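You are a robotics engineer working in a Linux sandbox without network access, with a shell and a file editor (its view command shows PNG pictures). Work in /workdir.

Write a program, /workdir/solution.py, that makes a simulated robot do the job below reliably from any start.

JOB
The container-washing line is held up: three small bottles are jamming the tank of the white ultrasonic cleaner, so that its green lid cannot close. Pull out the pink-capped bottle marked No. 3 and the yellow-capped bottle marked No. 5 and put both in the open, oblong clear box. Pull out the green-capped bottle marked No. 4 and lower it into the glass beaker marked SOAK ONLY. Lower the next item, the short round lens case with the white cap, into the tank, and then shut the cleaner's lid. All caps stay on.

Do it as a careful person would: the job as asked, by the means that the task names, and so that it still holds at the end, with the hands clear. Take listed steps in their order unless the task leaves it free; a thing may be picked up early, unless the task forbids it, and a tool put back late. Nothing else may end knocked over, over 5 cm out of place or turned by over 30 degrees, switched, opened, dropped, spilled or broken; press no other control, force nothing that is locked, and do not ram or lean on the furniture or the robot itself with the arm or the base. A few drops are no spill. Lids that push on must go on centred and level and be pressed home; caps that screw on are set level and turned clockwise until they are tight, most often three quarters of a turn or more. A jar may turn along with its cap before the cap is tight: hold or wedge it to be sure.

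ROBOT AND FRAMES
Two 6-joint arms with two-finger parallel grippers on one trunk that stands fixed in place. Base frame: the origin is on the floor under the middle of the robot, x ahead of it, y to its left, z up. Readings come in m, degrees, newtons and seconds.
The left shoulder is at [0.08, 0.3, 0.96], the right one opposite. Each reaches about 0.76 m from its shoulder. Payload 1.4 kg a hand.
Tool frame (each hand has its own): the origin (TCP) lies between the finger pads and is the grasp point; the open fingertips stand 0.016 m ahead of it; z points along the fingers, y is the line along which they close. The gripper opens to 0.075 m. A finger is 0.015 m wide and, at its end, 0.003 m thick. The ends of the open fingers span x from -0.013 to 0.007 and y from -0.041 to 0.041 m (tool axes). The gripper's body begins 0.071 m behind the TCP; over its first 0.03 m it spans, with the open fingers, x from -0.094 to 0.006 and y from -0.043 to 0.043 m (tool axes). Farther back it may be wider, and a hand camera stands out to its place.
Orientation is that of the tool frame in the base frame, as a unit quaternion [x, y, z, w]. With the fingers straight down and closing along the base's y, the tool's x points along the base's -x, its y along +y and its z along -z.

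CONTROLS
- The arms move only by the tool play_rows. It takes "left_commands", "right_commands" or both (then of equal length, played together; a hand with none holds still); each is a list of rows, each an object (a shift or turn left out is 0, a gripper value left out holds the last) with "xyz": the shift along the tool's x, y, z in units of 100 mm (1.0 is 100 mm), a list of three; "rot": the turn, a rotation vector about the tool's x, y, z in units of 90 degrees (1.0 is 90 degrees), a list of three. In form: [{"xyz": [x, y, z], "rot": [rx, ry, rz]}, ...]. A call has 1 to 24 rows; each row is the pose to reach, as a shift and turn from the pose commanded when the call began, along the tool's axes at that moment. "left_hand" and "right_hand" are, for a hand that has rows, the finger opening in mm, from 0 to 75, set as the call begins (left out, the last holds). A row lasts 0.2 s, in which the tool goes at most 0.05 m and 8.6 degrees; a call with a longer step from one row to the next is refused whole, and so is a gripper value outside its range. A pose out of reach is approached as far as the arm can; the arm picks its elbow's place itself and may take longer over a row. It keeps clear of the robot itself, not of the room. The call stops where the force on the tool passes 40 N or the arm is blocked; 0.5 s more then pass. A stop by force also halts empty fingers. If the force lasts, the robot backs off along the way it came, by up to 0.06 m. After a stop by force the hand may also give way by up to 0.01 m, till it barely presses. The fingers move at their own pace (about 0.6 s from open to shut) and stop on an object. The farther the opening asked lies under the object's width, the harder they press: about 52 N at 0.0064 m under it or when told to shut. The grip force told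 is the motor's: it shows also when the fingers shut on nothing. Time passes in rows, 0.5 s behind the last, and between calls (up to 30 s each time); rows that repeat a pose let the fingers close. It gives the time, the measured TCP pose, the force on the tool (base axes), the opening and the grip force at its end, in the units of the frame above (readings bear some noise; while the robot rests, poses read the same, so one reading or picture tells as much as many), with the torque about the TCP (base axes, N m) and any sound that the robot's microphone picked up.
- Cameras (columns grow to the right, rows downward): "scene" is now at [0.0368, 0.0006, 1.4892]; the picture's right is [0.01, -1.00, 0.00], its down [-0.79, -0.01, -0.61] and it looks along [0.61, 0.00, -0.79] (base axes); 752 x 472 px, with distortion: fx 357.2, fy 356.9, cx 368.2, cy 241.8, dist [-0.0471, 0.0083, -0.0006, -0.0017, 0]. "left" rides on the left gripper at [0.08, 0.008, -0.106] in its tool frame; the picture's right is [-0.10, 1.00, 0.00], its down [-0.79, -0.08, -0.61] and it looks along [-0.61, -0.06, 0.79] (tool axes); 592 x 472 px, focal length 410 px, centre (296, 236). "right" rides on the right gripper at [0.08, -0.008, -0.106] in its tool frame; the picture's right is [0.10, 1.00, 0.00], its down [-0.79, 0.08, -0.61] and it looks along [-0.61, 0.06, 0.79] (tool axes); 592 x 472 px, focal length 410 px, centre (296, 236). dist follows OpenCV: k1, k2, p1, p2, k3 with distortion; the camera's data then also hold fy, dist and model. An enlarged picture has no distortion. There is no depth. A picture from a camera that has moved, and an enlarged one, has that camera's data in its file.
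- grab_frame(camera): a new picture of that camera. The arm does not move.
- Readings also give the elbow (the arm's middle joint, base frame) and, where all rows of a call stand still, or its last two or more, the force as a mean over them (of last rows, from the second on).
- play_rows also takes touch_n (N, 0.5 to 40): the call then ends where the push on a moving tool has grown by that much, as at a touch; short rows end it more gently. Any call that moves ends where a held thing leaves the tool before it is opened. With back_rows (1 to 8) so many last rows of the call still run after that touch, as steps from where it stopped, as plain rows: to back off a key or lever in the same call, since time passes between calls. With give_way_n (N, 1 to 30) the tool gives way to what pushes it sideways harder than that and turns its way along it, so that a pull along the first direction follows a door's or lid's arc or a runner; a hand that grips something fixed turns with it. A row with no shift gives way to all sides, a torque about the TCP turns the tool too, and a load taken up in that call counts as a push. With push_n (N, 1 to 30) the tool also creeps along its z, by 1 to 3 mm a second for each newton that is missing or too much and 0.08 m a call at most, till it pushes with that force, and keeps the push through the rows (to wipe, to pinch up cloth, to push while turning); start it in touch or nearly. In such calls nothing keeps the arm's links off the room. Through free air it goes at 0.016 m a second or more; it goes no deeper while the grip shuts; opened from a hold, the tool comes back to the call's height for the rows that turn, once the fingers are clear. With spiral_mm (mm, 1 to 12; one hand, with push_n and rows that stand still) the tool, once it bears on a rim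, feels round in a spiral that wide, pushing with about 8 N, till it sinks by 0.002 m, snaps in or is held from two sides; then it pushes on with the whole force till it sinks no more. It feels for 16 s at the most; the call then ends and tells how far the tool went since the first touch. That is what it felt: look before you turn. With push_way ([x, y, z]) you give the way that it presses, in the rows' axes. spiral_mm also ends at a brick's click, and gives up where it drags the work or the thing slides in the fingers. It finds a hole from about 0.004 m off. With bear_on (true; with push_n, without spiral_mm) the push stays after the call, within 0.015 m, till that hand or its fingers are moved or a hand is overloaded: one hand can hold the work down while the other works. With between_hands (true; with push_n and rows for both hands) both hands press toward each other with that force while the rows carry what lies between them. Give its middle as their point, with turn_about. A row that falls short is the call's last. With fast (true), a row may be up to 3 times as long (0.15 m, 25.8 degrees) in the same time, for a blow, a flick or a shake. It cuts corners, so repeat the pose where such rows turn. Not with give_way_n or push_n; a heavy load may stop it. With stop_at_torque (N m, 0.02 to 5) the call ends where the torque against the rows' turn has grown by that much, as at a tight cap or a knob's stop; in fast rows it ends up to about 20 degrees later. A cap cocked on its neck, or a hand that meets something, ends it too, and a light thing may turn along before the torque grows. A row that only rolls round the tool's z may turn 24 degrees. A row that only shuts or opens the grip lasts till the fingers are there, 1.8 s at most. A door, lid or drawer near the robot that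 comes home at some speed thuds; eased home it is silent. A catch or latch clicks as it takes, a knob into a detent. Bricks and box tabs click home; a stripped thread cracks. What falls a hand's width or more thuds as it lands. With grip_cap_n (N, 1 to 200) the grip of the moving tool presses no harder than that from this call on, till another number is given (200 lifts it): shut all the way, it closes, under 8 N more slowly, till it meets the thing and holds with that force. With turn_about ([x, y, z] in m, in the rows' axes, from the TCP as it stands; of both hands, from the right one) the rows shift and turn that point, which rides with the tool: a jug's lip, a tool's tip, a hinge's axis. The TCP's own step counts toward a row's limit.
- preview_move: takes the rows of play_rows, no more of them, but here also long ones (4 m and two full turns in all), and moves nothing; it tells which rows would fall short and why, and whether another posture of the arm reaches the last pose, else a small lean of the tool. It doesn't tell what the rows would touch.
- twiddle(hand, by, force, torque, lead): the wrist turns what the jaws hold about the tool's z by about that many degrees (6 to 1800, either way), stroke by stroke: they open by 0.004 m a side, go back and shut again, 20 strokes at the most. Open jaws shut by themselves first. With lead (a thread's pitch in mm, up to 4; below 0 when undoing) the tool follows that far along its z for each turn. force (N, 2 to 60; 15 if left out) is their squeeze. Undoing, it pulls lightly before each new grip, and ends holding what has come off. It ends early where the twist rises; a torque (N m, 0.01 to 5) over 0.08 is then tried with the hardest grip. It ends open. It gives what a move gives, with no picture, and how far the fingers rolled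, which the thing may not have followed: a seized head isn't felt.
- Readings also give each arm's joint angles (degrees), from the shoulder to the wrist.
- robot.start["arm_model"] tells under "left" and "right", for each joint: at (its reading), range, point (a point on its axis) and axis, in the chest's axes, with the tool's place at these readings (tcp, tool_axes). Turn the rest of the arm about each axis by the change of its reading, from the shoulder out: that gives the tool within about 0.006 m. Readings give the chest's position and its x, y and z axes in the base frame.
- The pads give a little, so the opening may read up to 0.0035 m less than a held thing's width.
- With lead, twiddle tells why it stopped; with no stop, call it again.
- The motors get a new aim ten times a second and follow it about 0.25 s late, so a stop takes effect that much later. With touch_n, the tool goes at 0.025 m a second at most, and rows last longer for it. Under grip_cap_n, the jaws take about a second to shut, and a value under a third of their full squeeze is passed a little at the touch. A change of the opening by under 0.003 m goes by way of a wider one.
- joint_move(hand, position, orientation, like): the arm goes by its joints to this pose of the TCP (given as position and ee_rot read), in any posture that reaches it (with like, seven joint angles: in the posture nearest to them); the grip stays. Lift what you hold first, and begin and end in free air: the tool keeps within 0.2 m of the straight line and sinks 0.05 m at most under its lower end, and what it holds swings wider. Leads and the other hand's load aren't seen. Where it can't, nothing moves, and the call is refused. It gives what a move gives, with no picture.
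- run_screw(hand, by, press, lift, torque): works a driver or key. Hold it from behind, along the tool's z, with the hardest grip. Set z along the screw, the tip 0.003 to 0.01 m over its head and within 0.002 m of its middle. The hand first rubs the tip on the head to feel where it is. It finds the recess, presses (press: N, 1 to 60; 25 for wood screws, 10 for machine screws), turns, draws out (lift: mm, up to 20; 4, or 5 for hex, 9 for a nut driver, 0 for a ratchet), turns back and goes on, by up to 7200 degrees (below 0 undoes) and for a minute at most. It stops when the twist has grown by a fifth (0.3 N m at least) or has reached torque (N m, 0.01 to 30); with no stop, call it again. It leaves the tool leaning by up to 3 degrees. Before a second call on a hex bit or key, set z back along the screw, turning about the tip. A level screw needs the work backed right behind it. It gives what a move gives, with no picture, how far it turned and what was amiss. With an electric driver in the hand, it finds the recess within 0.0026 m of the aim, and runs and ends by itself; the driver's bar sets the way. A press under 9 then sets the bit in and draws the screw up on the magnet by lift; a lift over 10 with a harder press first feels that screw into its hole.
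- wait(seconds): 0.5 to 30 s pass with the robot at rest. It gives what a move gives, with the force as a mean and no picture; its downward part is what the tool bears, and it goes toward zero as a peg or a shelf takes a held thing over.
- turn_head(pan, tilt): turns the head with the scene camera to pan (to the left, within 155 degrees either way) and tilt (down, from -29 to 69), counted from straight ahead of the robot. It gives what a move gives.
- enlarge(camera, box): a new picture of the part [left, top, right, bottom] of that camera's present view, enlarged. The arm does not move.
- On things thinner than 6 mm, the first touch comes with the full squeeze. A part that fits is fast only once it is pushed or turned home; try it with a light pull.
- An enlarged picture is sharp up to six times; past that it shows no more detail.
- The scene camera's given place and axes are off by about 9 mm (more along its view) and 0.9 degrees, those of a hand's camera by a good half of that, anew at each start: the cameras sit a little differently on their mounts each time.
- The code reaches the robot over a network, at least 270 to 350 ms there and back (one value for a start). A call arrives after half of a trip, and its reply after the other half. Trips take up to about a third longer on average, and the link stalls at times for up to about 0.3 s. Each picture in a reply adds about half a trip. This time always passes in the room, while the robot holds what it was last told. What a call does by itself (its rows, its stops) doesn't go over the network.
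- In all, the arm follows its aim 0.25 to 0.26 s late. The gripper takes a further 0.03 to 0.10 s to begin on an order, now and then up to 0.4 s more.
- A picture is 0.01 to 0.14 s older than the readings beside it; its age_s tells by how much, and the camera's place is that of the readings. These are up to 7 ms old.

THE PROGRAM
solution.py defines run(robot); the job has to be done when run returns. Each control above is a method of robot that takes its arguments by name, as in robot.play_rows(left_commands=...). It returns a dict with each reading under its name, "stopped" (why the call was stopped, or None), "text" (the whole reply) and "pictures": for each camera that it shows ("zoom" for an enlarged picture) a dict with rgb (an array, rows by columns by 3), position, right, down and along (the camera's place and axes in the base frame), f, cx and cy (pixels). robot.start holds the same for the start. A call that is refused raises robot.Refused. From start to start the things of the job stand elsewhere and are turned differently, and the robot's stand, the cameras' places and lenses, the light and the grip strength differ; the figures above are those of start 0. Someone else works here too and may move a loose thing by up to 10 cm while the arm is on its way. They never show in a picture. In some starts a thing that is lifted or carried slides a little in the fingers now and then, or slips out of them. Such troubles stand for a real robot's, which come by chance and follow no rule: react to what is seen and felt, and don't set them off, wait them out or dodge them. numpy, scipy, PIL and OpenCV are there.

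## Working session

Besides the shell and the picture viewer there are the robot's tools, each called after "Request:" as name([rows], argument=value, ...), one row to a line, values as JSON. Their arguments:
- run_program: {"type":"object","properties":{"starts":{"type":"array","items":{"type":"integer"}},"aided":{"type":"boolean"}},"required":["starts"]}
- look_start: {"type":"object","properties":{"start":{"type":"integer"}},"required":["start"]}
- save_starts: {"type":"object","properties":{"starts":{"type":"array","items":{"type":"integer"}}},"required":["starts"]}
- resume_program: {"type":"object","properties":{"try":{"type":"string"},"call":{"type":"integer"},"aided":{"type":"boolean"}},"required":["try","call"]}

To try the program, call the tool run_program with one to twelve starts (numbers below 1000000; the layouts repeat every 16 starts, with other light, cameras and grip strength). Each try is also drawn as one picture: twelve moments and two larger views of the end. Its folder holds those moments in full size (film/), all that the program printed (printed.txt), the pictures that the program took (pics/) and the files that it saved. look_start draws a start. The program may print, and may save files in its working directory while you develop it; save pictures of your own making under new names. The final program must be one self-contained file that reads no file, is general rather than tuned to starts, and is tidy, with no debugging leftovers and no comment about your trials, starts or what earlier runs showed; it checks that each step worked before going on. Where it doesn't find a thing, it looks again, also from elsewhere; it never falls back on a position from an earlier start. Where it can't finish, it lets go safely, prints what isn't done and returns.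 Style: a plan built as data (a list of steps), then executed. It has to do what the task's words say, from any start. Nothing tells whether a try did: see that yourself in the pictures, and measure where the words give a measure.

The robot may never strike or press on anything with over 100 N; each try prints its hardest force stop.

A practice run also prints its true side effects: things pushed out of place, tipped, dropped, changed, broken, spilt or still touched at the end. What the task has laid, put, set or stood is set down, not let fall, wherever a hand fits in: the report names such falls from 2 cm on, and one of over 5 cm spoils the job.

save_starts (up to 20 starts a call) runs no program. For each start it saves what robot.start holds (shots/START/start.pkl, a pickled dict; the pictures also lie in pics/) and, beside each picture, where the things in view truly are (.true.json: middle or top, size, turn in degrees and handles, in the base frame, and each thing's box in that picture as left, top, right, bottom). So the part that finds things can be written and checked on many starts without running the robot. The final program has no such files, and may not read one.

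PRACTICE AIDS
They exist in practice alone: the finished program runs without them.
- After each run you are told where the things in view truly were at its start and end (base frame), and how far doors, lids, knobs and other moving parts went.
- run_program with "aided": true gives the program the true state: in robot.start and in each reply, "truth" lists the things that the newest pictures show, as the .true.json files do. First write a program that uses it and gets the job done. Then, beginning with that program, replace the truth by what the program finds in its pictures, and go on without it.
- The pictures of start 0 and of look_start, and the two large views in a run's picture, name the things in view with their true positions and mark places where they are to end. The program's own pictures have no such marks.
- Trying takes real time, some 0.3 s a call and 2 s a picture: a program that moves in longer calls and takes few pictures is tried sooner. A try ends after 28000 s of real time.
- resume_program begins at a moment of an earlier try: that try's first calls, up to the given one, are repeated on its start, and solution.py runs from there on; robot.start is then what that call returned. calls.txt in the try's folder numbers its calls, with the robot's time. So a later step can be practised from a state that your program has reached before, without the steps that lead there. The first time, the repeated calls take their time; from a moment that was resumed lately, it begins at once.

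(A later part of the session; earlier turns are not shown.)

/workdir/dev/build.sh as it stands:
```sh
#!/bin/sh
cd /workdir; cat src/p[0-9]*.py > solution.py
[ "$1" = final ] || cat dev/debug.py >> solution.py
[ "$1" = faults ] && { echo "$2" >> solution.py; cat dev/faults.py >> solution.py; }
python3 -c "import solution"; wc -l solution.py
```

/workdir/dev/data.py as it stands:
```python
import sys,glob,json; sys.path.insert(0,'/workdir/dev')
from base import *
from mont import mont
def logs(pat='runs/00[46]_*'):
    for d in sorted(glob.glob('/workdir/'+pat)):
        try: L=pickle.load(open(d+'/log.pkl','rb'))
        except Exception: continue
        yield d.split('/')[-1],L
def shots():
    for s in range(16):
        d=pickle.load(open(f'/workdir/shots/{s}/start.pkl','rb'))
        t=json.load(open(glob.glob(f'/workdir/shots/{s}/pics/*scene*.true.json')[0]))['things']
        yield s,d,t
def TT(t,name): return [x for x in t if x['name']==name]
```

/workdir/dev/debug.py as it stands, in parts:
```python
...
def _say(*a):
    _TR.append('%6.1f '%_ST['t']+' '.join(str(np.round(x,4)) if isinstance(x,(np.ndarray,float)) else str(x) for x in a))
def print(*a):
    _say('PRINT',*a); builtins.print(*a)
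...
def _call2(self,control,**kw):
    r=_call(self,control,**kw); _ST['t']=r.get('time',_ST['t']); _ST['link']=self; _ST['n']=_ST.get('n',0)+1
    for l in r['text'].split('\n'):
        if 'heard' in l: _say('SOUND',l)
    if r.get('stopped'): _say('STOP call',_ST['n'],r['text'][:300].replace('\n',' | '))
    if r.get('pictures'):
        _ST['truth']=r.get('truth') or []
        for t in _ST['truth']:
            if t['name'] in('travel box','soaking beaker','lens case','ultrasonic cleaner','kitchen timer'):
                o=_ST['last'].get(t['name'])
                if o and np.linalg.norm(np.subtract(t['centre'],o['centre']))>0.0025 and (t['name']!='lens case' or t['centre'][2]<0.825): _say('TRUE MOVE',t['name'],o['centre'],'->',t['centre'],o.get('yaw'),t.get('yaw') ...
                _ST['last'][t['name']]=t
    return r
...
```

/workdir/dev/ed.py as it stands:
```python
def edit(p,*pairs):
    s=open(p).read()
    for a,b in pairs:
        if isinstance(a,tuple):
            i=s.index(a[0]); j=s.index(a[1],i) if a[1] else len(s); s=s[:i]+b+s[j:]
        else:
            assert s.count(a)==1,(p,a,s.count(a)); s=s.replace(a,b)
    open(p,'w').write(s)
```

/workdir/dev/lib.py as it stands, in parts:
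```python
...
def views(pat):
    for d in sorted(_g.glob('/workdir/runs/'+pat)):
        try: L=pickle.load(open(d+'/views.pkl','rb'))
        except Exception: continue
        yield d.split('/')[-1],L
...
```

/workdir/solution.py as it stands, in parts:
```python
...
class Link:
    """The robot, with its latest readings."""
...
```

Request:
run_program(starts=[208,210,211,215], aided=true)

```text
start 208: the program ran to its end; ended at 529 s after 251 calls; force stops 0; side effects: none; picture: runs/026_start208/film.png
truly, at the start (base frame, m): travel bottle middle [0.6, 0.088, 0.902], turned -90.0 degrees; travel box middle [0.493, 0.336, 0.83], turned 35.0 degrees; travel bottle middle [0.6, 0.04, 0.902], turned -90.0 degrees; travel bottle middle [0.6, -0.008, 0.902], turned -90.0 degrees; soaking beaker middle [0.588, -0.207, 0.847], turned 70.0 degrees; lens case middle [0.44, -0.04, 0.818], turned -90.0 degrees; ultrasonic cleaner middle [0.602, 0.04, 0.859], turned -90.0 degrees; ultrasonic cleaner lid middle [0.667, 0.04, 0.99], turned to 88.0 degrees (shut 0.0, open 105.0); dial middle [0.47, -0.33, 0.848], turned to 0.0 degrees (shut 0.0, open 355.0); kitchen timer middle [0.47, -0.33, 0.817], turned -90.0 degrees; ultrasonic cleaner time key middle [0.532, 0.084, 0.853], slid to -0.0 (shut 0.0, open 0.002); sponge middle [0.47, 0.54, 0.816]; lens case cap middle [0.44, -0.04, 0.833], turned -90.0 degrees; travel bottle cap middle [0.6, 0.088, 0.935], turned -90.0 degrees; kitchen roll middle [0.7, -0.33, 0.915], turned -90.0 degrees; spray bottle trigger middle [0.663, 0.42, 1.025], turned to -0.0 degrees (shut 0.0, open 20.0)
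truly, at the end (base frame, m): travel bottle middle [0.519, 0.35, 0.844], turned -20.0 degrees; travel box middle [0.493, 0.336, 0.83], turned 35.0 degrees; travel bottle middle [0.476, 0.32, 0.844], turned -19.0 degrees; soaking beaker middle [0.588, -0.207, 0.847], turned 70.0 degrees; ultrasonic cleaner middle [0.602, 0.04, 0.859], turned -90.0 degrees; ultrasonic cleaner lid middle [0.6, 0.04, 0.924], turned to -0.0 degrees (shut 0.0, open 105.0); travel bottle cap middle [0.476, 0.32, 0.877], turned -19.0 degrees; dial middle [0.47, -0.33, 0.848], turned to 0.0 degrees (shut 0.0, open 355.0); travel bottle cap middle [0.519, 0.35, 0.877], turned -20.0 degrees; kitchen timer middle [0.47, -0.33, 0.817], turned -90.0 degrees; sponge middle [0.47, 0.54, 0.816]; spray bottle trigger middle [0.663, 0.42, 1.025], turned to -0.0 degrees (shut 0.0, open 20.0); travel bottle cap middle [0.586, -0.207, 0.877], turned -128.0 degrees; spray bottle middle [0.7, 0.42, 0.935], turned 0.0 degrees; kitchen roll middle [0.7, -0.33, 0.915], turned -90.0 degrees; ultrasonic cleaner time key middle [0.532, 0.085, 0.853], slid to -0.0 (shut 0.0, open 0.002)
truly, parts that move: ultrasonic cleaner lid turns from 0 (shut) to 105 (open) degrees: 88 at the start, -0 to 88.8 on the way, -0 at the end; dial turns from 0 (shut) to 355 (open) degrees: 0 at the start, 0 to 0 on the way, 0 at the end; ultrasonic cleaner time key slides from 0 (shut) to 2 (open) mm: -0 at the start, -0 to -0 on the way, -0 at the end; spray bottle trigger turns from 0 (shut) to 20 (open) degrees: -0 at the start, -0 to -0 on the way, -0 at the end; ultrasonic cleaner start key slides from 0 (shut) to 2 (open) mm: -0 at the start, -0 to -0 on the way, -0 at the end; top sideboard drawer slides from 0 (shut) to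 308 (open) mm: 0 at the start, 0 to 0 on the way, 0 at the end
The job is done.

start 210: the program ran to its end; ended at 502 s after 247 calls; force stops 0; side effects: none; picture: runs/026_start210/film.png
truly, at the start (base frame, m): travel bottle middle [0.65, -0.012, 0.902], turned -90.0 degrees; travel box middle [0.506, 0.2, 0.83], turned -109.0 degrees; travel bottle middle [0.65, -0.06, 0.902], turned -90.0 degrees; travel bottle middle [0.65, -0.108, 0.902], turned -90.0 degrees; soaking beaker middle [0.521, -0.248, 0.847], turned 44.0 degrees; lens case middle [0.49, -0.14, 0.818], turned -90.0 degrees; ultrasonic cleaner middle [0.652, -0.06, 0.859], turned -90.0 degrees; ultrasonic cleaner lid middle [0.717, -0.06, 0.99], turned to 88.0 degrees (shut 0.0, open 105.0); dial middle [0.52, -0.43, 0.848], turned to 0.0 degrees (shut 0.0, open 355.0); kitchen timer middle [0.52, -0.43, 0.817], turned -90.0 degrees; lens case cap middle [0.49, -0.14, 0.833], turned -90.0 degrees; sponge middle [0.52, 0.44, 0.816]; ultrasonic cleaner start key middle [0.582, -0.104, 0.853], slid to -0.0 (shut 0.0, open 0.002); travel bottle cap middle [0.65, -0.108, 0.935], turned -90.0 degrees; ultrasonic cleaner time key middle [0.582, -0.016, 0.853], slid to -0.0 (shut 0.0, open 0.002); spray bottle trigger middle [0.713, 0.32, 1.025], turned to -0.0 degrees (shut 0.0, open 20.0)
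truly, at the end (base frame, m): travel bottle middle [0.513, 0.231, 0.844], turned -34.0 degrees; travel box middle [0.506, 0.2, 0.83], turned -109.0 degrees; travel bottle middle [0.491, 0.171, 0.844], turned -42.0 degrees; travel bottle middle [0.519, -0.249, 0.844], turned -118.0 degrees; soaking beaker middle [0.521, -0.248, 0.847], turned 43.0 degrees; lens case middle [0.647, -0.072, 0.88], turned -108.0 degrees; ultrasonic cleaner middle [0.651, -0.06, 0.859], turned -90.0 degrees; ultrasonic cleaner lid middle [0.65, -0.06, 0.924], turned to -0.0 degrees (shut 0.0, open 105.0); dial middle [0.52, -0.43, 0.848], turned to 0.0 degrees (shut 0.0, open 355.0); sponge middle [0.52, 0.44, 0.816]; kitchen timer middle [0.52, -0.43, 0.817], turned -90.0 degrees; travel bottle cap middle [0.513, 0.231, 0.877], turned -34.0 degrees; travel bottle cap middle [0.519, -0.249, 0.877], turned -118.0 degrees; travel bottle cap middle [0.491, 0.171, 0.877], turned -42.0 degrees; spray bottle trigger middle [0.713, 0.32, 1.025], turned to -0.0 degrees (shut 0.0, open 20.0)
truly, parts that move: ultrasonic cleaner lid turns from 0 (shut) to 105 (open) degrees: 88 at the start, -0 to 89 on the way, -0 at the end; dial turns from 0 (shut) to 355 (open) degrees: 0 at the start, 0 to 0 on the way, 0 at the end; ultrasonic cleaner start key slides from 0 (shut) to 2 (open) mm: -0 at the start, -0 to -0 on the way, -0 at the end; ultrasonic cleaner time key slides from 0 (shut) to 2 (open) mm: -0 at the start, -0 to -0 on the way, -0 at the end; spray bottle trigger turns from 0 (shut) to 20 (open) degrees: -0 at the start, -0 to -0 on the way, -0 at the end; top sideboard drawer slides from 0 (shut) to 308 (open) mm: 0 at the start, 0 to 0 on the way, 0 at the end
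The job is done.

start 211: the program ran to its end; ended at 478 s after 237 calls; force stops 0; side effects: none; picture: runs/026_start211/film.png
truly, at the start (base frame, m): travel bottle middle [0.65, 0.088, 0.902], turned -90.0 degrees; travel box middle [0.556, 0.274, 0.83], turned 14.0 degrees; travel bottle middle [0.65, 0.04, 0.902], turned -90.0 degrees; travel bottle middle [0.65, -0.008, 0.902], turned -90.0 degrees; soaking beaker middle [0.495, -0.147, 0.847], turned 76.0 degrees; ultrasonic cleaner middle [0.652, 0.04, 0.859], turned -90.0 degrees; ultrasonic cleaner lid middle [0.717, 0.04, 0.99], turned to 88.0 degrees (shut 0.0, open 105.0); dial middle [0.52, -0.33, 0.848], turned to 0.0 degrees (shut 0.0, open 355.0); kitchen timer middle [0.52, -0.33, 0.817], turned -90.0 degrees; sponge middle [0.52, 0.54, 0.816]; lens case cap middle [0.49, -0.04, 0.833], turned -90.0 degrees; ultrasonic cleaner time key middle [0.582, 0.084, 0.853], slid to -0.0 (shut 0.0, open 0.002); travel bottle cap middle [0.65, 0.088, 0.935], turned -90.0 degrees; ultrasonic cleaner start key middle [0.582, -0.004, 0.853], slid to -0.0 (shut 0.0, open 0.002); kitchen roll middle [0.75, -0.33, 0.915], turned -90.0 degrees; top sideboard drawer middle [0.561, 0.11, 0.631], slid to 0.0 (shut 0.0, open 0.308)
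truly, at the end (base frame, m): travel bottle middle [0.587, 0.276, 0.844], turned -44.0 degrees; travel box middle [0.556, 0.274, 0.83], turned 14.0 degrees; travel bottle middle [0.539, 0.262, 0.844], turned -42.0 degrees; soaking beaker middle [0.495, -0.147, 0.847], turned 76.0 degrees; ultrasonic cleaner middle [0.651, 0.039, 0.859], turned -90.0 degrees; ultrasonic cleaner lid middle [0.649, 0.039, 0.924], turned to -0.0 degrees (shut 0.0, open 105.0); dial middle [0.52, -0.33, 0.848], turned to 0.0 degrees (shut 0.0, open 355.0); kitchen timer middle [0.52, -0.33, 0.817], turned -90.0 degrees; travel bottle cap middle [0.539, 0.262, 0.877], turned -42.0 degrees; sponge middle [0.52, 0.54, 0.816]; travel bottle cap middle [0.587, 0.276, 0.877], turned -44.0 degrees; travel bottle cap middle [0.488, -0.149, 0.877], turned -115.0 degrees
truly, parts that move: ultrasonic cleaner lid turns from 0 (shut) to 105 (open) degrees: 88 at the start, -0 to 89.1 on the way, -0 at the end; dial turns from 0 (shut) to 355 (open) degrees: 0 at the start, 0 to 0 on the way, 0 at the end; ultrasonic cleaner time key slides from 0 (shut) to 2 (open) mm: -0 at the start, -0 to -0 on the way, -0 at the end; ultrasonic cleaner start key slides from 0 (shut) to 2 (open) mm: -0 at the start, -0 to -0 on the way, -0 at the end; top sideboard drawer slides from 0 (shut) to 308 (open) mm: 0 at the start, 0 to 0 on the way, 0 at the end; spray bottle trigger turns from 0 (shut) to 20 (open) degrees: -0 at the start, -0 to -0 on the way, -0 at the end; kitchen scale tare button slides from 0 (shut) to 2 (open) mm: -0 at the start, -0 to -0 on the way, -0 at the end
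Trouble (shut the cleaner's lid): something is in the left hand's way
The job is done.

start 215: the program ran to its end; ended at 506 s after 253 calls; force stops 0; side effects: none; picture: runs/026_start215/film.png
truly, at the start (base frame, m): travel bottle middle [0.6, 0.038, 0.902], turned -90.0 degrees; travel box middle [0.573, 0.305, 0.83], turned -89.0 degrees; travel bottle middle [0.6, -0.01, 0.902], turned -90.0 degrees; travel bottle middle [0.6, -0.058, 0.902], turned -90.0 degrees; soaking beaker middle [0.419, -0.245, 0.847], turned -178.0 degrees; lens case middle [0.44, -0.09, 0.818], turned -90.0 degrees; ultrasonic cleaner middle [0.602, -0.01, 0.859], turned -90.0 degrees; ultrasonic cleaner lid middle [0.667, -0.01, 0.99], turned to 88.0 degrees (shut 0.0, open 105.0); dial middle [0.47, -0.38, 0.848], turned to 0.0 degrees (shut 0.0, open 355.0); kitchen timer middle [0.47, -0.38, 0.817], turned -90.0 degrees; sponge middle [0.47, 0.49, 0.816]; lens case cap middle [0.44, -0.09, 0.833], turned -90.0 degrees; ultrasonic cleaner time key middle [0.532, 0.034, 0.853], slid to -0.0 (shut 0.0, open 0.002); spray bottle trigger middle [0.663, 0.37, 1.025], turned to -0.0 degrees (shut 0.0, open 20.0); spray bottle middle [0.7, 0.37, 0.935], turned 0.0 degrees; ultrasonic cleaner start key middle [0.532, -0.054, 0.853], slid to -0.0 (shut 0.0, open 0.002)
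truly, at the end (base frame, m): travel bottle middle [0.569, 0.332, 0.844], turned -20.0 degrees; travel box middle [0.573, 0.305, 0.83], turned -89.0 degrees; travel bottle middle [0.571, 0.272, 0.844], turned -21.0 degrees; travel bottle middle [0.418, -0.245, 0.844], turned -107.0 degrees; soaking beaker middle [0.419, -0.245, 0.847], turned -178.0 degrees; lens case middle [0.596, -0.026, 0.88], turned -123.0 degrees; ultrasonic cleaner middle [0.598, -0.009, 0.859], turned -88.0 degrees; ultrasonic cleaner lid middle [0.597, -0.009, 0.924], turned to -0.0 degrees (shut 0.0, open 105.0); dial middle [0.47, -0.38, 0.848], turned to 0.0 degrees (shut 0.0, open 355.0); travel bottle cap middle [0.418, -0.245, 0.877], turned -107.0 degrees; kitchen timer middle [0.47, -0.38, 0.817], turned -90.0 degrees; sponge middle [0.47, 0.49, 0.816]; travel bottle cap middle [0.569, 0.332, 0.877], turned -20.0 degrees; travel bottle cap middle [0.571, 0.272, 0.877], turned -21.0 degrees; spray bottle trigger middle [0.663, 0.37, 1.025], turned to -0.0 degrees (shut 0.0, open 20.0); kitchen scale tare button middle [0.329, 0.74, 0.769], slid to -0.0 (shut 0.0, open 0.002)
truly, parts that move: ultrasonic cleaner lid turns from 0 (shut) to 105 (open) degrees: 88 at the start, -0 to 92.2 on the way, -0 at the end; dial turns from 0 (shut) to 355 (open) degrees: 0 at the start, 0 to 0 on the way, 0 at the end; ultrasonic cleaner time key slides from 0 (shut) to 2 (open) mm: -0 at the start, -0 to -0 on the way, -0 at the end; spray bottle trigger turns from 0 (shut) to 20 (open) degrees: -0 at the start, -0 to -0 on the way, -0 at the end; ultrasonic cleaner start key slides from 0 (shut) to 2 (open) mm: -0 at the start, -0 to -0 on the way, -0 at the end; kitchen scale tare button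 slides from 0 (shut) to 2 (open) mm: -0 at the start, -0 to -0 on the way, -0 at the end; top sideboard drawer slides from 0 (shut) to 308 (open) mm: 0 at the start, 0 to 0 on the way, 0 at the end
The job is done.
```

```bash
cd /workdir && grep -n "Trouble" -B16 -A14 runs/026_start211/trace.txt | cut -c1-190; grep -h "lid before\|SOUND\|TRUE MOVE" runs/026_*/trace.txt | cut -c1-200
```

```text
172- 407.5 find green-capped bottle True v105 q0.67 [ 0.4909 -0.1499  0.804 ] err [-48.0, -412.0, 0.0] tilt 0/0  0.1s
173- 407.5 find cleaner True v106 q0.74 [0.6486 0.0385 0.8   ] err [-2.0, -0.0, 0.0] tilt 0/0 lid 88.4 0.2s
174- 407.5 find lens case True v107 q0.79 [0.6511 0.0546 0.862 ] err [0.0, -0.0, 0.0] tilt 0/0  0.3s
175- 407.5 find cleaner True v108 q0.74 [0.6486 0.0385 0.8   ] err [-2.0, -0.0, 0.0] tilt 0/0 lid 88.4 0.2s
176- 430.3   go left [0.544 0.038 1.07 ] yaw 0 pitch 88 err [ 0.9 -1.2 -0.8] w 0.0658 call 218
177- 432.1   go left [0.574 0.038 1.069] yaw 0 pitch 88 err [ 0.7  0.4 -0.3] w 0.0658 call 219
178- 432.1   correct left v109 q0.76 [ 3.4 -4.3 -8.6] [ 2.2  1.6 -0.2] off [  3.   1. -15.] [ 1.9 -0.7  2.5]
179- 435.0   go left [0.634 0.039 1.067] yaw 0 pitch 88 err [0.4 0.1 1.7] w 0.0658 call 221
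180- 435.0   correct left v110 q0.78 [0.2 0.3 1.4] [-0.  0. -0.] off [  4.   1. -13.] [ 1.9 -0.7  2.5]
181- 437.5   go left [0.674 0.039 1.065] yaw 0 pitch 88 err [0.6 0.7 2.9] w 0.0658 call 223
182- 437.5   correct left v111 q0.81 [0.2 0.4 0.7] [-0.  0. -0.] off [  4.   2. -13.] [ 1.9 -0.7  2.5]
183- 440.8   go left [0.704 0.039 1.064] yaw 0 pitch 88 err [0.3 1.  1.3] w 0.0658 call 225
184- 458.2   go left [0.569 0.038 0.947] yaw 0 pitch 53 err [ 7.3 -3.4  7.7] w 0.0439 call 229
185- 463.7   go left [0.569 0.038 0.919] yaw 0 pitch 53 err [ 4.  -4.3 10.1] w 0.0437 call 230
186- 463.7 PRINT lid before release [-0.0] v 113 force [-0.3, 0.2, 5.2]
187- 469.2   go left [0.538 0.034 0.941] yaw -0 pitch 55 err [-6.   2.9 -6.9] w 0.0655 call 234
188: 477.2 PRINT Trouble (shut the cleaner's lid): something is in the left hand's way
189- 477.2 find cleaner True v114 q0.79 [0.6478 0.0385 0.8   ] err [-3.0, -1.0, 0.0] tilt 0/0 lid -0.6 0.2s
190- 477.2 PRINT The job is done.
 339.6 SOUND heard: thud
 339.6 PRINT lid before release [-0.0] v 78 force [-2.0, -0.2, 7.7]
 395.8 PRINT lid before release [88.8] v 92 force [-6.3, 2.7, 0.5]
 514.9 PRINT lid before release [-0.0] v 117 force [-2.9, 0.1, 7.4]
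 273.5 SOUND heard: thud
 273.5 PRINT lid before release [-0.0] v 69 force [-5.3, -2.2, 3.4]
 330.2 PRINT lid before release [88.9] v 83 force [-8.0, -2.6, -0.3]
 487.4 SOUND heard: thud
 487.4 PRINT lid before release [-0.0] v 113 force [-3.5, -0.5, 5.3]
 249.9 SOUND heard: thud
 249.9 PRINT lid before release [-0.0] v 69 force [-1.3, 1.5, 4.1]
 308.6 PRINT lid before release [89.1] v 83 force [-6.7, 3.3, 0.3]
 463.7 PRINT lid before release [-0.0] v 113 force [-0.3, 0.2, 5.2]
 264.4 PRINT lid before release [-0.0] v 71 force [-2.0, -0.6, 2.9]
 322.9 PRINT lid before release [92.2] v 85 force [-5.8, -3.1, -0.7]
 491.2 PRINT lid before release [-0.0] v 121 force [-0.5, 2.0, 6.7]
```

```bash
cd /workdir && tail -14 runs/026_start211/calls.txt | cut -c1-260; grep "go left \[0.27" runs/026_start211/trace.txt | cut -c1-120; python3 - <<'E'
import sys; sys.path.insert(0,'/workdir/dev')
from lib import *
for name,L in views('026_start211'):
    for e in L[-4:]:
        s=e['state']; a=e['model']['arms']['left']
        print(e['tag'],e['call'],s['time'],s['left_position'],s['left_joint angles'],np.round(np.degrees(a['aimed']),1),a['offset'])
E
```

```text
224 438.1 s grab_frame
225 440.8 s play_rows
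226 444.5 s play_rows
227 450.1 s play_rows
228 455.8 s play_rows
229 458.2 s play_rows
230 463.7 s play_rows
231 464.1 s grab_frame
232 464.7 s enlarge
233 466.5 s play_rows
234 469.2 s play_rows
235 474.9 s play_rows
236 477.2 s play_rows
237 477.5 s enlarge
   6.6   go left [0.27 0.42 1.  ] yaw 25 pitch 25 err [-0.8 -0.2  1.1] w 0.0747 call 2
  82.9   go left [0.27 0.42 1.  ] yaw 25 pitch 25 err [-2.5 -1.4  0.7] w 0.0317 call 46
 142.5   go left [0.27 0.42 1.  ] yaw 25 pitch 25 err [ 0.1 -2.1  5.2] w 0.031 call 78
 264.7   go left [0.27 0.42 1.  ] yaw 25 pitch 25 err [-0.1 -0.2 -1.3] w 0.0654 call 136
 324.2   go left [0.27 0.42 1.  ] yaw 25 pitch 25 err [-1.   0.5 -0.1] w 0.0658 call 165
 382.4   go left [0.27 0.42 1.  ] yaw 25 pitch 25 err [-1.6 -0.6  1.2] w 0.0427 call 191
sight<swing_lid 224 437.5 [0.6713, 0.0379, 1.0815] [30.8, 41.6, 0.0, 67.0, -15.7, 123.0, 3.9] [ 30.7  42.2  67.  -15.4 122.5   4.3] [ 0.0035  0.0014 -0.0133]
_setf2<swing_lid 231 463.7 [0.5697, 0.0322, 0.9421] [33.8, 37.1, 0.0, 77.2, 17.4, 117.8, 24.8] [ 33.9  38.2  78.6  18.4 117.8  25.4] [ 0.0037  0.0018 -0.0125]
_setf2<swing_lid 232 463.7 [0.5697, 0.0322, 0.9421] [33.8, 37.1, 0.0, 77.2, 17.4, 117.8, 24.8] [ 33.9  38.2  78.6  18.4 117.8  25.4] [ 0.0037  0.0018 -0.0125]
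find_cleaner<find 237 477.2 [0.2594, 0.4193, 0.9869] [-33.2, -21.7, 0.0, 121.3, 56.2, 85.8, -3.3] [-29.6 -18.9 112.7  63.9  90.1  -1. ] [ 0.0037  0.0018 -0.0125]
```

View /workdir/runs/026_start211/film.png

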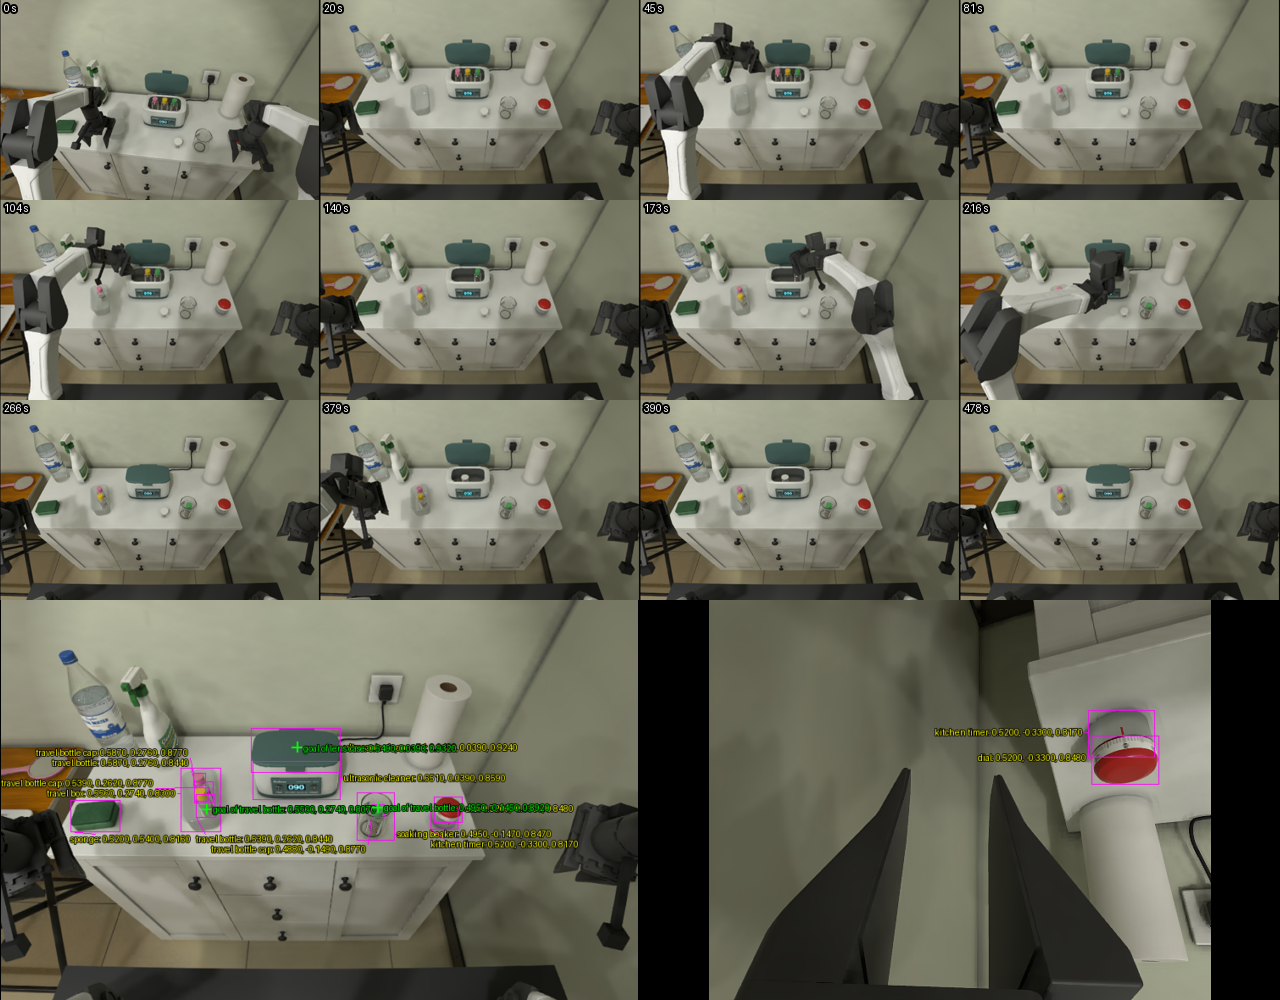

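```bash
cd /workdir && for d in runs/023* runs/026*; do awk -v n=$d '/lid before/{f=3; print n} f&&/go /{f--; if(f>0) print "   ",$0; }' $d/trace.txt | sed 's/yaw.*err/err/' | cut -c1-90 | paste - - - ; done; cp solution.py /tmp/solution_faults.py
cat > /tmp/probe_tail.py <<'E'

def run(robot):
    link=Link(robot); 
    def show(r):
        print('----'); print(r['text'][:1500])
    show(robot.play_rows(grip_cap_n=200,left_commands=[{"xyz":[0,0,0]}]*6,left_hand=66))
    show(robot.play_rows(left_commands=[{"xyz":[0,0,-0.1*k]} for k in (1,2,3,3)]))
E
cat src/p[0-9]*.py /tmp/probe_tail.py > solution.py
```

```text
runs/026_start208	     345.6   go left [0.478 0.039 0.941] err [-1.5  1.9 -4.5] w 0.0658 call 164	     353.1   go left [0.27 0.42 1.  ] err [ 2.1  0.7 -2.3] w 0.0658 call 166
runs/026_start208	     401.7   go left [0.618 0.045 1.076] err [ 0.2 -0.7 -1.8] w 0.0656 call 193	     410.6   go left [0.27 0.42 1.  ] err [-0.1  0.8  0.5] w 0.0656 call 195
runs/026_start208	     520.8   go left [0.477 0.043 0.94 ] err [-0.9  0.2 -2.9] w 0.0657 call 248	     528.3   go left [0.27 0.42 1.  ] err [ 2.3  0.2 -2. ] w 0.0657 call 250
runs/026_start210	     279.5   go right [ 0.526 -0.05   0.931] err [-2.1  0.2 -4.8] w 0.0658 call 145	     287.4   go right [ 0.27 -0.42  1.  ] err [ 1.3 -0.2 -1.2] w 0.0658 call 147
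runs/026_start210	     336.2   go right [ 0.665 -0.05   1.08 ] err [-0.1  1.2 -3.7] w 0.066 call 174	     345.1   go right [ 0.27 -0.42  1.  ] err [-1.9  0.1  0.5] w 0.066 call 176
runs/026_start210	     493.4   go right [ 0.525 -0.05   0.932] err [-0.6  0.6 -1. ] w 0.0658 call 244	     501.3   go right [ 0.27 -0.42  1.  ] err [-0. -1. -2.] w 0.0658 call 246
runs/026_start211	     256.7   go left [0.537 0.036 0.937] err [-1.4  0.5 -3.6] w 0.0654 call 134	     264.7   go left [0.27 0.42 1.  ] err [-0.1 -0.2 -1.3] w 0.0654 call 136
runs/026_start211	     314.9   go left [0.674 0.043 1.077] err [ 0.4  0.1 -5.1] w 0.0658 call 163	     324.2   go left [0.27 0.42 1.  ] err [-1.   0.5 -0.1] w 0.0658 call 165
runs/026_start211	     469.2   go left [0.538 0.034 0.941] err [-6.   2.9 -6.9] w 0.0655 call 234	
runs/026_start215	     270.6   go right [0.485 0.004 0.934] err [-2.1 -2.  -2. ] w 0.0658 call 142	     278.6   go right [ 0.27 -0.42  1.  ] err [-1.4  0.1 -1.8] w 0.0658 call 144
runs/026_start215	     328.8   go right [0.621 0.001 1.08 ] err [-1.2 -0.3 -3.4] w 0.0657 call 171	     337.6   go right [ 0.27 -0.42  1.  ] err [-2.5 -0.3  0.8] w 0.0657 call 173
runs/026_start215	     497.1   go right [0.483 0.002 0.931] err [-1.6 -1.  -4.3] w 0.0656 call 250	     505.2   go right [ 0.27 -0.42  1.  ] err [-0.6  0.2 -2.2] w 0.0656 call 252
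```

Request:
resume_program(try="026_start211", call=230)

```text
start 211: the program ran to its end; ended at 468 s after 2 calls; force stops 0; side effects: none; picture: runs/027_start211/film.png
truly, at the start (base frame, m): travel bottle middle [0.65, 0.088, 0.902], turned -90.0 degrees; travel box middle [0.556, 0.274, 0.83], turned 14.0 degrees; travel bottle middle [0.65, 0.04, 0.902], turned -90.0 degrees; travel bottle middle [0.65, -0.008, 0.902], turned -90.0 degrees; soaking beaker middle [0.495, -0.147, 0.847], turned 76.0 degrees; ultrasonic cleaner middle [0.652, 0.04, 0.859], turned -90.0 degrees; ultrasonic cleaner lid middle [0.717, 0.04, 0.99], turned to 88.0 degrees (shut 0.0, open 105.0); dial middle [0.52, -0.33, 0.848], turned to 0.0 degrees (shut 0.0, open 355.0); kitchen timer middle [0.52, -0.33, 0.817], turned -90.0 degrees; sponge middle [0.52, 0.54, 0.816]; lens case cap middle [0.49, -0.04, 0.833], turned -90.0 degrees; ultrasonic cleaner time key middle [0.582, 0.084, 0.853], slid to -0.0 (shut 0.0, open 0.002); travel bottle cap middle [0.65, 0.088, 0.935], turned -90.0 degrees; ultrasonic cleaner start key middle [0.582, -0.004, 0.853], slid to -0.0 (shut 0.0, open 0.002); kitchen roll middle [0.75, -0.33, 0.915], turned -90.0 degrees; top sideboard drawer middle [0.561, 0.11, 0.631], slid to 0.0 (shut 0.0, open 0.308)
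truly, at the end (base frame, m): travel box middle [0.556, 0.274, 0.83], turned 14.0 degrees; travel bottle middle [0.539, 0.262, 0.844], turned -42.0 degrees; soaking beaker middle [0.495, -0.147, 0.847], turned 76.0 degrees; ultrasonic cleaner middle [0.651, 0.039, 0.859], turned -90.0 degrees; ultrasonic cleaner lid middle [0.649, 0.039, 0.924], turned to -0.0 degrees (shut 0.0, open 105.0); ultrasonic cleaner time key middle [0.58, 0.083, 0.853], slid to -0.0 (shut 0.0, open 0.002); ultrasonic cleaner start key middle [0.581, -0.005, 0.853], slid to -0.0 (shut 0.0, open 0.002); travel bottle cap middle [0.488, -0.149, 0.877], turned -115.0 degrees; top sideboard drawer middle [0.561, 0.11, 0.631], slid to 0.0 (shut 0.0, open 0.308); dial middle [0.52, -0.33, 0.848], turned to 0.0 degrees (shut 0.0, open 355.0); kitchen timer middle [0.52, -0.33, 0.817], turned -90.0 degrees; ultrasonic cleaner cord middle [0.796, -0.141, 0.827]; ultrasonic cleaner plug middle [0.838, -0.2, 0.96], turned -90.0 degrees; spray bottle trigger middle [0.713, 0.42, 1.025], turned to -0.0 degrees (shut 0.0, open 20.0); kitchen roll middle [0.75, -0.33, 0.915], turned -90.0 degrees; spray bottle middle [0.75, 0.42, 0.935], turned 0.0 degrees
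truly, parts that move: ultrasonic cleaner lid turns from 0 (shut) to 105 (open) degrees: 88 at the start, -0 to 89.1 on the way, -0 at the end; dial turns from 0 (shut) to 355 (open) degrees: 0 at the start, 0 to 0 on the way, 0 at the end; ultrasonic cleaner time key slides from 0 (shut) to 2 (open) mm: -0 at the start, -0 to -0 on the way, -0 at the end; ultrasonic cleaner start key slides from 0 (shut) to 2 (open) mm: -0 at the start, -0 to -0 on the way, -0 at the end; top sideboard drawer slides from 0 (shut) to 308 (open) mm: 0 at the start, 0 to 0 on the way, 0 at the end; spray bottle trigger turns from 0 (shut) to 20 (open) degrees: -0 at the start, -0 to -0 on the way, -0 at the end
----
time: 465.9
left_position: [0.5667, 0.032, 0.9383]
left_ee_rot: [-0.027, 0.894, -0.001, 0.448]
left_contact_force: [0.7, -0.4, 2.3]
left_mean force: [-0.53, 0.09, 2.59]
left_wrist_torque: [-0.02, -0.09, -0.03]
left_width: 0.0658
left_finger_force: 0.1
left_joint angles: [34.0, 37.2, 0.0, 77.3, 18.0, 117.7, 25.0]
left_elbow: [0.2098, 0.2005, 1.1714]
right_position: [0.2736, -0.4229, 1.0012]
right_ee_rot: [0.215, 0.951, -0.047, 0.216]
right_contact_force: [-0.3, 0.7, -0.2]
right_mean force: [0.0, 0.18, -0.07]
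right_wrist_torque: [-0.01, -0.02, 0.01]
right_width: 0.032
right_finger_force: 0.1
right_joint angles: [-30.7, -19.5, 0.0, 116.8, 57.2, 87.5, -4.7]
right_elbow: [0.0014, -0.2651, 1.2084]
left joints allow a turn about the tool's z of: [140.0, -90.0]
chest position: [0.0001, 0.0001, 0.9602]
chest axes: [[1.0, 0.0, 0.0], [0.0, 1.0, 0.0], [0.0, 0.0, 1.0]]
head pan, tilt: [-0.1, 52.1]
----
time: 467.6
left_position: [0.5412, 0.0352, 0.9337]
left_ee_rot: [-0.025, 0.903, 0.01, 0.43]
left_contact_force: [4.4, -2.1, 0.4]
left_wrist_torque: [-0.01, -0.02, -0.1]
left_width: 0.0658
left_finger_force: 0.1
left_joint angles: [35.4, 34.1, 0.0, 81.6, 20.3, 118.7, 26.7]
left_elbow: [0.1976, 0.2036, 1.18]
right_position: [0.2736, -0.4229, 1.0012]
right_ee_rot: [0.215, 0.951, -0.047, 0.216]
right_contact_force: [-0.5, 0.1, 0.5]
right_wrist_torque: [0.02, 0.0, 0.0]
right_width: 0.032
right_finger_force: 0.0
right_joint angles: [-30.7, -19.5, 0.0, 116.8, 57.2, 87.5, -4.7]
right_elbow: [0.0014, -0.2651, 1.2084]
left joints allow a turn about the tool's z of: [150.0, -90.0]
chest position: [0.0001, 0.0001, 0.9602]
chest axes: [[1.0, 0.0, 0.0], [0.0, 1.0, 0.0], [0.0, 0.0, 1.0]]
head pan, tilt: [-0.1, 52.1]
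```

```bash
cd /workdir && python3 - <<'E'
import sys; sys.path.insert(0,'dev')
from ed import edit
edit('dev/debug.py',
("""        if 'heard' in l: _say('SOUND',l)
""","""        if 'heard' in l: _say('SOUND',l)
        elif control in('play_rows','joint_move') and not l.startswith(('time:','left_','right_','chest ','head pan','left joints allow','right joints allow')): _say('NOTE call',_ST['n'],l[:300])
"""))
E
grep -n "go left" runs/026_start211/trace.txt | sed -n '/ 24[0-9]\./,/ 26[0-9]\./p' | cut -c1-130; grep -B3 "lid before" runs/026_start2{08,10,15}/trace.txt | grep "go " | cut -c1-140; python3 -c "
import pickle;st=pickle.load(open('shots/0/start.pkl','rb'));print(st['arm_model']['left']['range'])"
dev/build.sh faults "FAULTS=[[('lid','case')],[('blind','case'),('blind','case'),('blind','pink')]]; ROWS=16; TILTS=[0]; SALT=1"
```

```text
112: 244.2   go left [0.57  0.04  0.947] yaw -0 pitch 53 err [ 6.1 -2.5 10.1] w 0.0441 call 129
114: 249.9   go left [0.57  0.04  0.919] yaw -0 pitch 53 err [ 1.6 -3.6  6.9] w 0.0435 call 130
116: 256.7   go left [0.537 0.036 0.937] yaw -1 pitch 54 err [-1.4  0.5 -3.6] w 0.0654 call 134
117: 264.7   go left [0.27 0.42 1.  ] yaw 25 pitch 25 err [-0.1 -0.2 -1.3] w 0.0654 call 136
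runs/026_start208/trace.txt- 334.5   go left [0.514 0.047 0.947] yaw -1 pitch 53 err [ 1.2 -0.8  5.8] w 0.0437 call 159
runs/026_start208/trace.txt- 339.6   go left [0.514 0.047 0.919] yaw -1 pitch 53 err [-0.2 -1.1 11.4] w 0.0437 call 160
runs/026_start208/trace.txt- 377.6   go left [0.513 0.047 0.929] yaw -1 pitch 50 err [ 0.1 -0.7  1.2] w 0.0658 call 185
runs/026_start208/trace.txt- 395.8   go left [0.652 0.045 1.064] yaw -1 pitch 89 err [-0.2 -1.   2.2] w 0.0435 call 189
runs/026_start208/trace.txt- 492.7   go left [0.649 0.045 1.064] yaw -1 pitch 88 err [-0.1  0.8 -0.8] w 0.0661 call 239
runs/026_start208/trace.txt- 510.2   go left [0.514 0.048 0.947] yaw -1 pitch 53 err [-0.5 -0.6  1.6] w 0.0435 call 243
runs/026_start208/trace.txt- 514.9   go left [0.514 0.048 0.919] yaw -1 pitch 53 err [-1.7 -0.6 11.4] w 0.0439 call 244
runs/026_start210/trace.txt- 268.3   go right [ 0.562 -0.051  0.947] yaw 1 pitch 53 err [0.8 4.1 6.1] w 0.0438 call 140
runs/026_start210/trace.txt- 273.5   go right [ 0.562 -0.051  0.919] yaw 1 pitch 53 err [-1.6  4.4  7.7] w 0.0438 call 141
runs/026_start210/trace.txt- 311.8   go right [ 0.561 -0.051  0.93 ] yaw 1 pitch 50 err [-0.6 -0.4  1.7] w 0.0658 call 166
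runs/026_start210/trace.txt- 330.2   go right [ 0.7   -0.049  1.064] yaw 1 pitch 89 err [-0.3 -1.3  6.3] w 0.0438 call 170
runs/026_start210/trace.txt- 482.1   go right [ 0.561 -0.052  0.947] yaw 1 pitch 53 err [1.7 3.7 6.2] w 0.0439 call 239
runs/026_start210/trace.txt- 487.4   go right [ 0.561 -0.052  0.919] yaw 1 pitch 53 err [-1.   4.   6.2] w 0.0439 call 240
runs/026_start215/trace.txt- 242.1   go right [0.654 0.003 1.064] yaw 1 pitch 88 err [-0.2 -0.2  1.2] w 0.0663 call 133
runs/026_start215/trace.txt- 259.0   go right [0.52  0.002 0.947] yaw 1 pitch 53 err [5.2 5.1 7.6] w 0.0436 call 137
runs/026_start215/trace.txt- 264.4   go right [0.52  0.002 0.919] yaw 1 pitch 53 err [2.  5.3 7.7] w 0.0439 call 138
runs/026_start215/trace.txt- 304.5   go right [0.517 0.    0.929] yaw 1 pitch 50 err [-1.2 -0.4  0.3] w 0.0658 call 163
runs/026_start215/trace.txt- 322.9   go right [0.657 0.004 1.064] yaw 1 pitch 89 err [-0.5 -5.2  6. ] w 0.0437 call 167
runs/026_start215/trace.txt- 468.7   go right [0.662 0.004 1.064] yaw 1 pitch 90 err [-0.1 -0.4  0.2] w 0.0661 call 241
runs/026_start215/trace.txt- 486.2   go right [0.518 0.001 0.947] yaw 1 pitch 53 err [2.7 5.1 5.2] w 0.0435 call 245
runs/026_start215/trace.txt- 491.2   go right [0.518 0.001 0.919] yaw 1 pitch 53 err [0.3 5.1 6.7] w 0.0439 call 246
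[[-148.0, 173.0], [-88.0, 118.0], [0.0, 0.0], [2.0, 175.0], [-88.0, 88.0], [2.0, 178.0], [-118.0, 118.0]]
1719 solution.py
```

Request:
run_program(starts=[211], aided=true)

```text
start 211: the program ran to its end; ended at 490 s after 241 calls; force stops 0; side effects: none; picture: runs/028_start211/film.png
truly, at the start (base frame, m): travel bottle middle [0.65, 0.088, 0.902], turned -90.0 degrees; travel box middle [0.556, 0.274, 0.83], turned 14.0 degrees; travel bottle middle [0.65, 0.04, 0.902], turned -90.0 degrees; travel bottle middle [0.65, -0.008, 0.902], turned -90.0 degrees; soaking beaker middle [0.495, -0.147, 0.847], turned 76.0 degrees; ultrasonic cleaner middle [0.652, 0.04, 0.859], turned -90.0 degrees; ultrasonic cleaner lid middle [0.717, 0.04, 0.99], turned to 88.0 degrees (shut 0.0, open 105.0); dial middle [0.52, -0.33, 0.848], turned to 0.0 degrees (shut 0.0, open 355.0); kitchen timer middle [0.52, -0.33, 0.817], turned -90.0 degrees; sponge middle [0.52, 0.54, 0.816]; lens case cap middle [0.49, -0.04, 0.833], turned -90.0 degrees; ultrasonic cleaner time key middle [0.582, 0.084, 0.853], slid to -0.0 (shut 0.0, open 0.002); travel bottle cap middle [0.65, 0.088, 0.935], turned -90.0 degrees; ultrasonic cleaner start key middle [0.582, -0.004, 0.853], slid to -0.0 (shut 0.0, open 0.002); kitchen roll middle [0.75, -0.33, 0.915], turned -90.0 degrees; top sideboard drawer middle [0.561, 0.11, 0.631], slid to 0.0 (shut 0.0, open 0.308)
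truly, at the end (base frame, m): travel bottle middle [0.589, 0.279, 0.844], turned -27.0 degrees; travel box middle [0.556, 0.274, 0.83], turned 14.0 degrees; travel bottle middle [0.541, 0.262, 0.844], turned -43.0 degrees; travel bottle middle [0.497, -0.148, 0.844], turned -131.0 degrees; soaking beaker middle [0.498, -0.146, 0.847], turned 77.0 degrees; ultrasonic cleaner middle [0.65, 0.04, 0.859], turned -91.0 degrees; ultrasonic cleaner lid middle [0.648, 0.04, 0.924], turned to -0.0 degrees (shut 0.0, open 105.0); dial middle [0.52, -0.33, 0.848], turned to 0.0 degrees (shut 0.0, open 355.0); kitchen timer middle [0.52, -0.33, 0.817], turned -90.0 degrees; travel bottle cap middle [0.541, 0.262, 0.877], turned -43.0 degrees; sponge middle [0.52, 0.54, 0.816]; travel bottle cap middle [0.589, 0.279, 0.877], turned -27.0 degrees; travel bottle cap middle [0.497, -0.148, 0.877], turned -131.0 degrees; spray bottle trigger middle [0.713, 0.42, 1.025], turned to -0.0 degrees (shut 0.0, open 20.0)
truly, parts that move: ultrasonic cleaner lid turns from 0 (shut) to 105 (open) degrees: 88 at the start, -0 to 90.4 on the way, -0 at the end; dial turns from 0 (shut) to 355 (open) degrees: 0 at the start, 0 to 0 on the way, 0 at the end; ultrasonic cleaner time key slides from 0 (shut) to 2 (open) mm: -0 at the start, -0 to -0 on the way, -0 at the end; ultrasonic cleaner start key slides from 0 (shut) to 2 (open) mm: -0 at the start, -0 to -0 on the way, -0 at the end; top sideboard drawer slides from 0 (shut) to 308 (open) mm: 0 at the start, 0 to 0 on the way, 0 at the end; spray bottle trigger turns from 0 (shut) to 20 (open) degrees: -0 at the start, -0 to -0 on the way, -0 at the end
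The job is done.
```

```bash
cd /workdir && grep "NOTE" runs/028_start211/trace.txt | cut -c1-250 | head -20; tail -12 runs/028_start211/trace.txt | cut -c1-140; cat > /tmp/probe_tail.py <<'E'

def run(robot):
    print("\n".join(l for l in robot.start['text'].split("\n") if not l.startswith(('right','chest','head'))))
E
cat src/p[0-9]*.py /tmp/probe_tail.py > solution.py
```

```text
 446.5   correct left v110 q0.78 [-0.   0.2  1.3] [-0.  0. -0.] off [  3.   1. -14.] [ 1.7 -0.8  2.4]
 449.1   go left [0.676 0.038 1.065] yaw -1 pitch 88 err [-0.1  0.   2.1] w 0.0662 call 227
 449.1   correct left v111 q0.81 [0.4 0.8 1.2] [-0.  0. -0.] off [  4.   1. -12.] [ 1.7 -0.7  2.4]
 452.1   go left [0.706 0.038 1.064] yaw -1 pitch 88 err [-0.2  0.4  0.5] w 0.0662 call 229
 469.5   go left [0.569 0.04  0.947] yaw -1 pitch 53 err [ 6.4 -3.2  9.8] w 0.0437 call 233
 475.1 SOUND heard: thud
 475.1   go left [0.569 0.04  0.919] yaw -1 pitch 53 err [ 3.2 -3.9  9.1] w 0.0432 call 234
 475.1 PRINT lid before release [-0.0] v 113 force [0.5, -1.7, 4.8]
 481.7   go left [0.537 0.036 0.94 ] yaw -1 pitch 55 err [-1.5  1.1 -3.8] w 0.0659 call 238
 489.6   go left [0.27 0.42 1.  ] yaw 25 pitch 25 err [ 0.1 -0.9 -1.3] w 0.0659 call 240
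 489.6 find cleaner True v114 q0.79 [0.6469 0.0386 0.8   ] err [-3.0, -1.0, 0.0] tilt 0/0 lid -0.5 0.2s
 489.6 PRINT The job is done.
```

Request:
resume_program(try="026_start211", call=230)

```text
start 211: the program ran to its end; ended at 464 s after 0 calls; force stops 0; side effects: cleaner lid is still touched; picture: runs/029_start211/film.png
truly, at the start (base frame, m): travel bottle middle [0.65, 0.088, 0.902], turned -90.0 degrees; travel box middle [0.556, 0.274, 0.83], turned 14.0 degrees; travel bottle middle [0.65, 0.04, 0.902], turned -90.0 degrees; travel bottle middle [0.65, -0.008, 0.902], turned -90.0 degrees; soaking beaker middle [0.495, -0.147, 0.847], turned 76.0 degrees; ultrasonic cleaner middle [0.652, 0.04, 0.859], turned -90.0 degrees; ultrasonic cleaner lid middle [0.717, 0.04, 0.99], turned to 88.0 degrees (shut 0.0, open 105.0); dial middle [0.52, -0.33, 0.848], turned to 0.0 degrees (shut 0.0, open 355.0); kitchen timer middle [0.52, -0.33, 0.817], turned -90.0 degrees; sponge middle [0.52, 0.54, 0.816]; lens case cap middle [0.49, -0.04, 0.833], turned -90.0 degrees; ultrasonic cleaner time key middle [0.582, 0.084, 0.853], slid to -0.0 (shut 0.0, open 0.002); travel bottle cap middle [0.65, 0.088, 0.935], turned -90.0 degrees; ultrasonic cleaner start key middle [0.582, -0.004, 0.853], slid to -0.0 (shut 0.0, open 0.002); kitchen roll middle [0.75, -0.33, 0.915], turned -90.0 degrees; top sideboard drawer middle [0.561, 0.11, 0.631], slid to 0.0 (shut 0.0, open 0.308)
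truly, at the end (base frame, m): travel box middle [0.556, 0.274, 0.83], turned 14.0 degrees; travel bottle middle [0.539, 0.262, 0.844], turned -42.0 degrees; soaking beaker middle [0.495, -0.147, 0.847], turned 76.0 degrees; ultrasonic cleaner middle [0.651, 0.039, 0.859], turned -90.0 degrees; ultrasonic cleaner lid middle [0.649, 0.039, 0.924], turned to -0.0 degrees (shut 0.0, open 105.0); ultrasonic cleaner time key middle [0.58, 0.083, 0.853], slid to -0.0 (shut 0.0, open 0.002); ultrasonic cleaner start key middle [0.581, -0.005, 0.853], slid to -0.0 (shut 0.0, open 0.002); travel bottle cap middle [0.488, -0.149, 0.877], turned -115.0 degrees; dial middle [0.52, -0.33, 0.848], turned to 0.0 degrees (shut 0.0, open 355.0); ultrasonic cleaner cord middle [0.796, -0.141, 0.827]; top sideboard drawer middle [0.561, 0.11, 0.631], slid to 0.0 (shut 0.0, open 0.308); kitchen timer middle [0.52, -0.33, 0.817], turned -90.0 degrees; ultrasonic cleaner plug middle [0.838, -0.2, 0.96], turned -90.0 degrees; kitchen roll middle [0.75, -0.33, 0.915], turned -90.0 degrees; spray bottle trigger middle [0.713, 0.42, 1.025], turned to -0.0 degrees (shut 0.0, open 20.0); spray bottle middle [0.75, 0.42, 0.935], turned 0.0 degrees
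truly, parts that move: ultrasonic cleaner lid turns from 0 (shut) to 105 (open) degrees: 88 at the start, -0 to 88 on the way, -0 at the end; dial turns from 0 (shut) to 355 (open) degrees: 0 at the start, 0 to 0 on the way, 0 at the end; ultrasonic cleaner time key slides from 0 (shut) to 2 (open) mm: -0 at the start, -0 to -0 on the way, -0 at the end; ultrasonic cleaner start key slides from 0 (shut) to 2 (open) mm: -0 at the start, -0 to -0 on the way, -0 at the end; top sideboard drawer slides from 0 (shut) to 308 (open) mm: 0 at the start, 0 to 0 on the way, 0 at the end; spray bottle trigger turns from 0 (shut) to 20 (open) degrees: -0 at the start, -0 to -0 on the way, -0 at the end
time: 463.7
left_position: [0.5696, 0.0324, 0.9422]
left_ee_rot: [-0.028, 0.891, -0.003, 0.454]
left_contact_force: [0.6, -0.3, 4.8]
left_wrist_torque: [0.02, 0.0, -0.19]
left_width: 0.0435
left_finger_force: 14.3
left_joint angles: [33.8, 37.1, 0.0, 77.2, 17.4, 117.8, 24.8]
left_elbow: [0.2069, 0.2006, 1.1722]
left joints allow a turn about the tool's z of: [140.0, -90.0]
```

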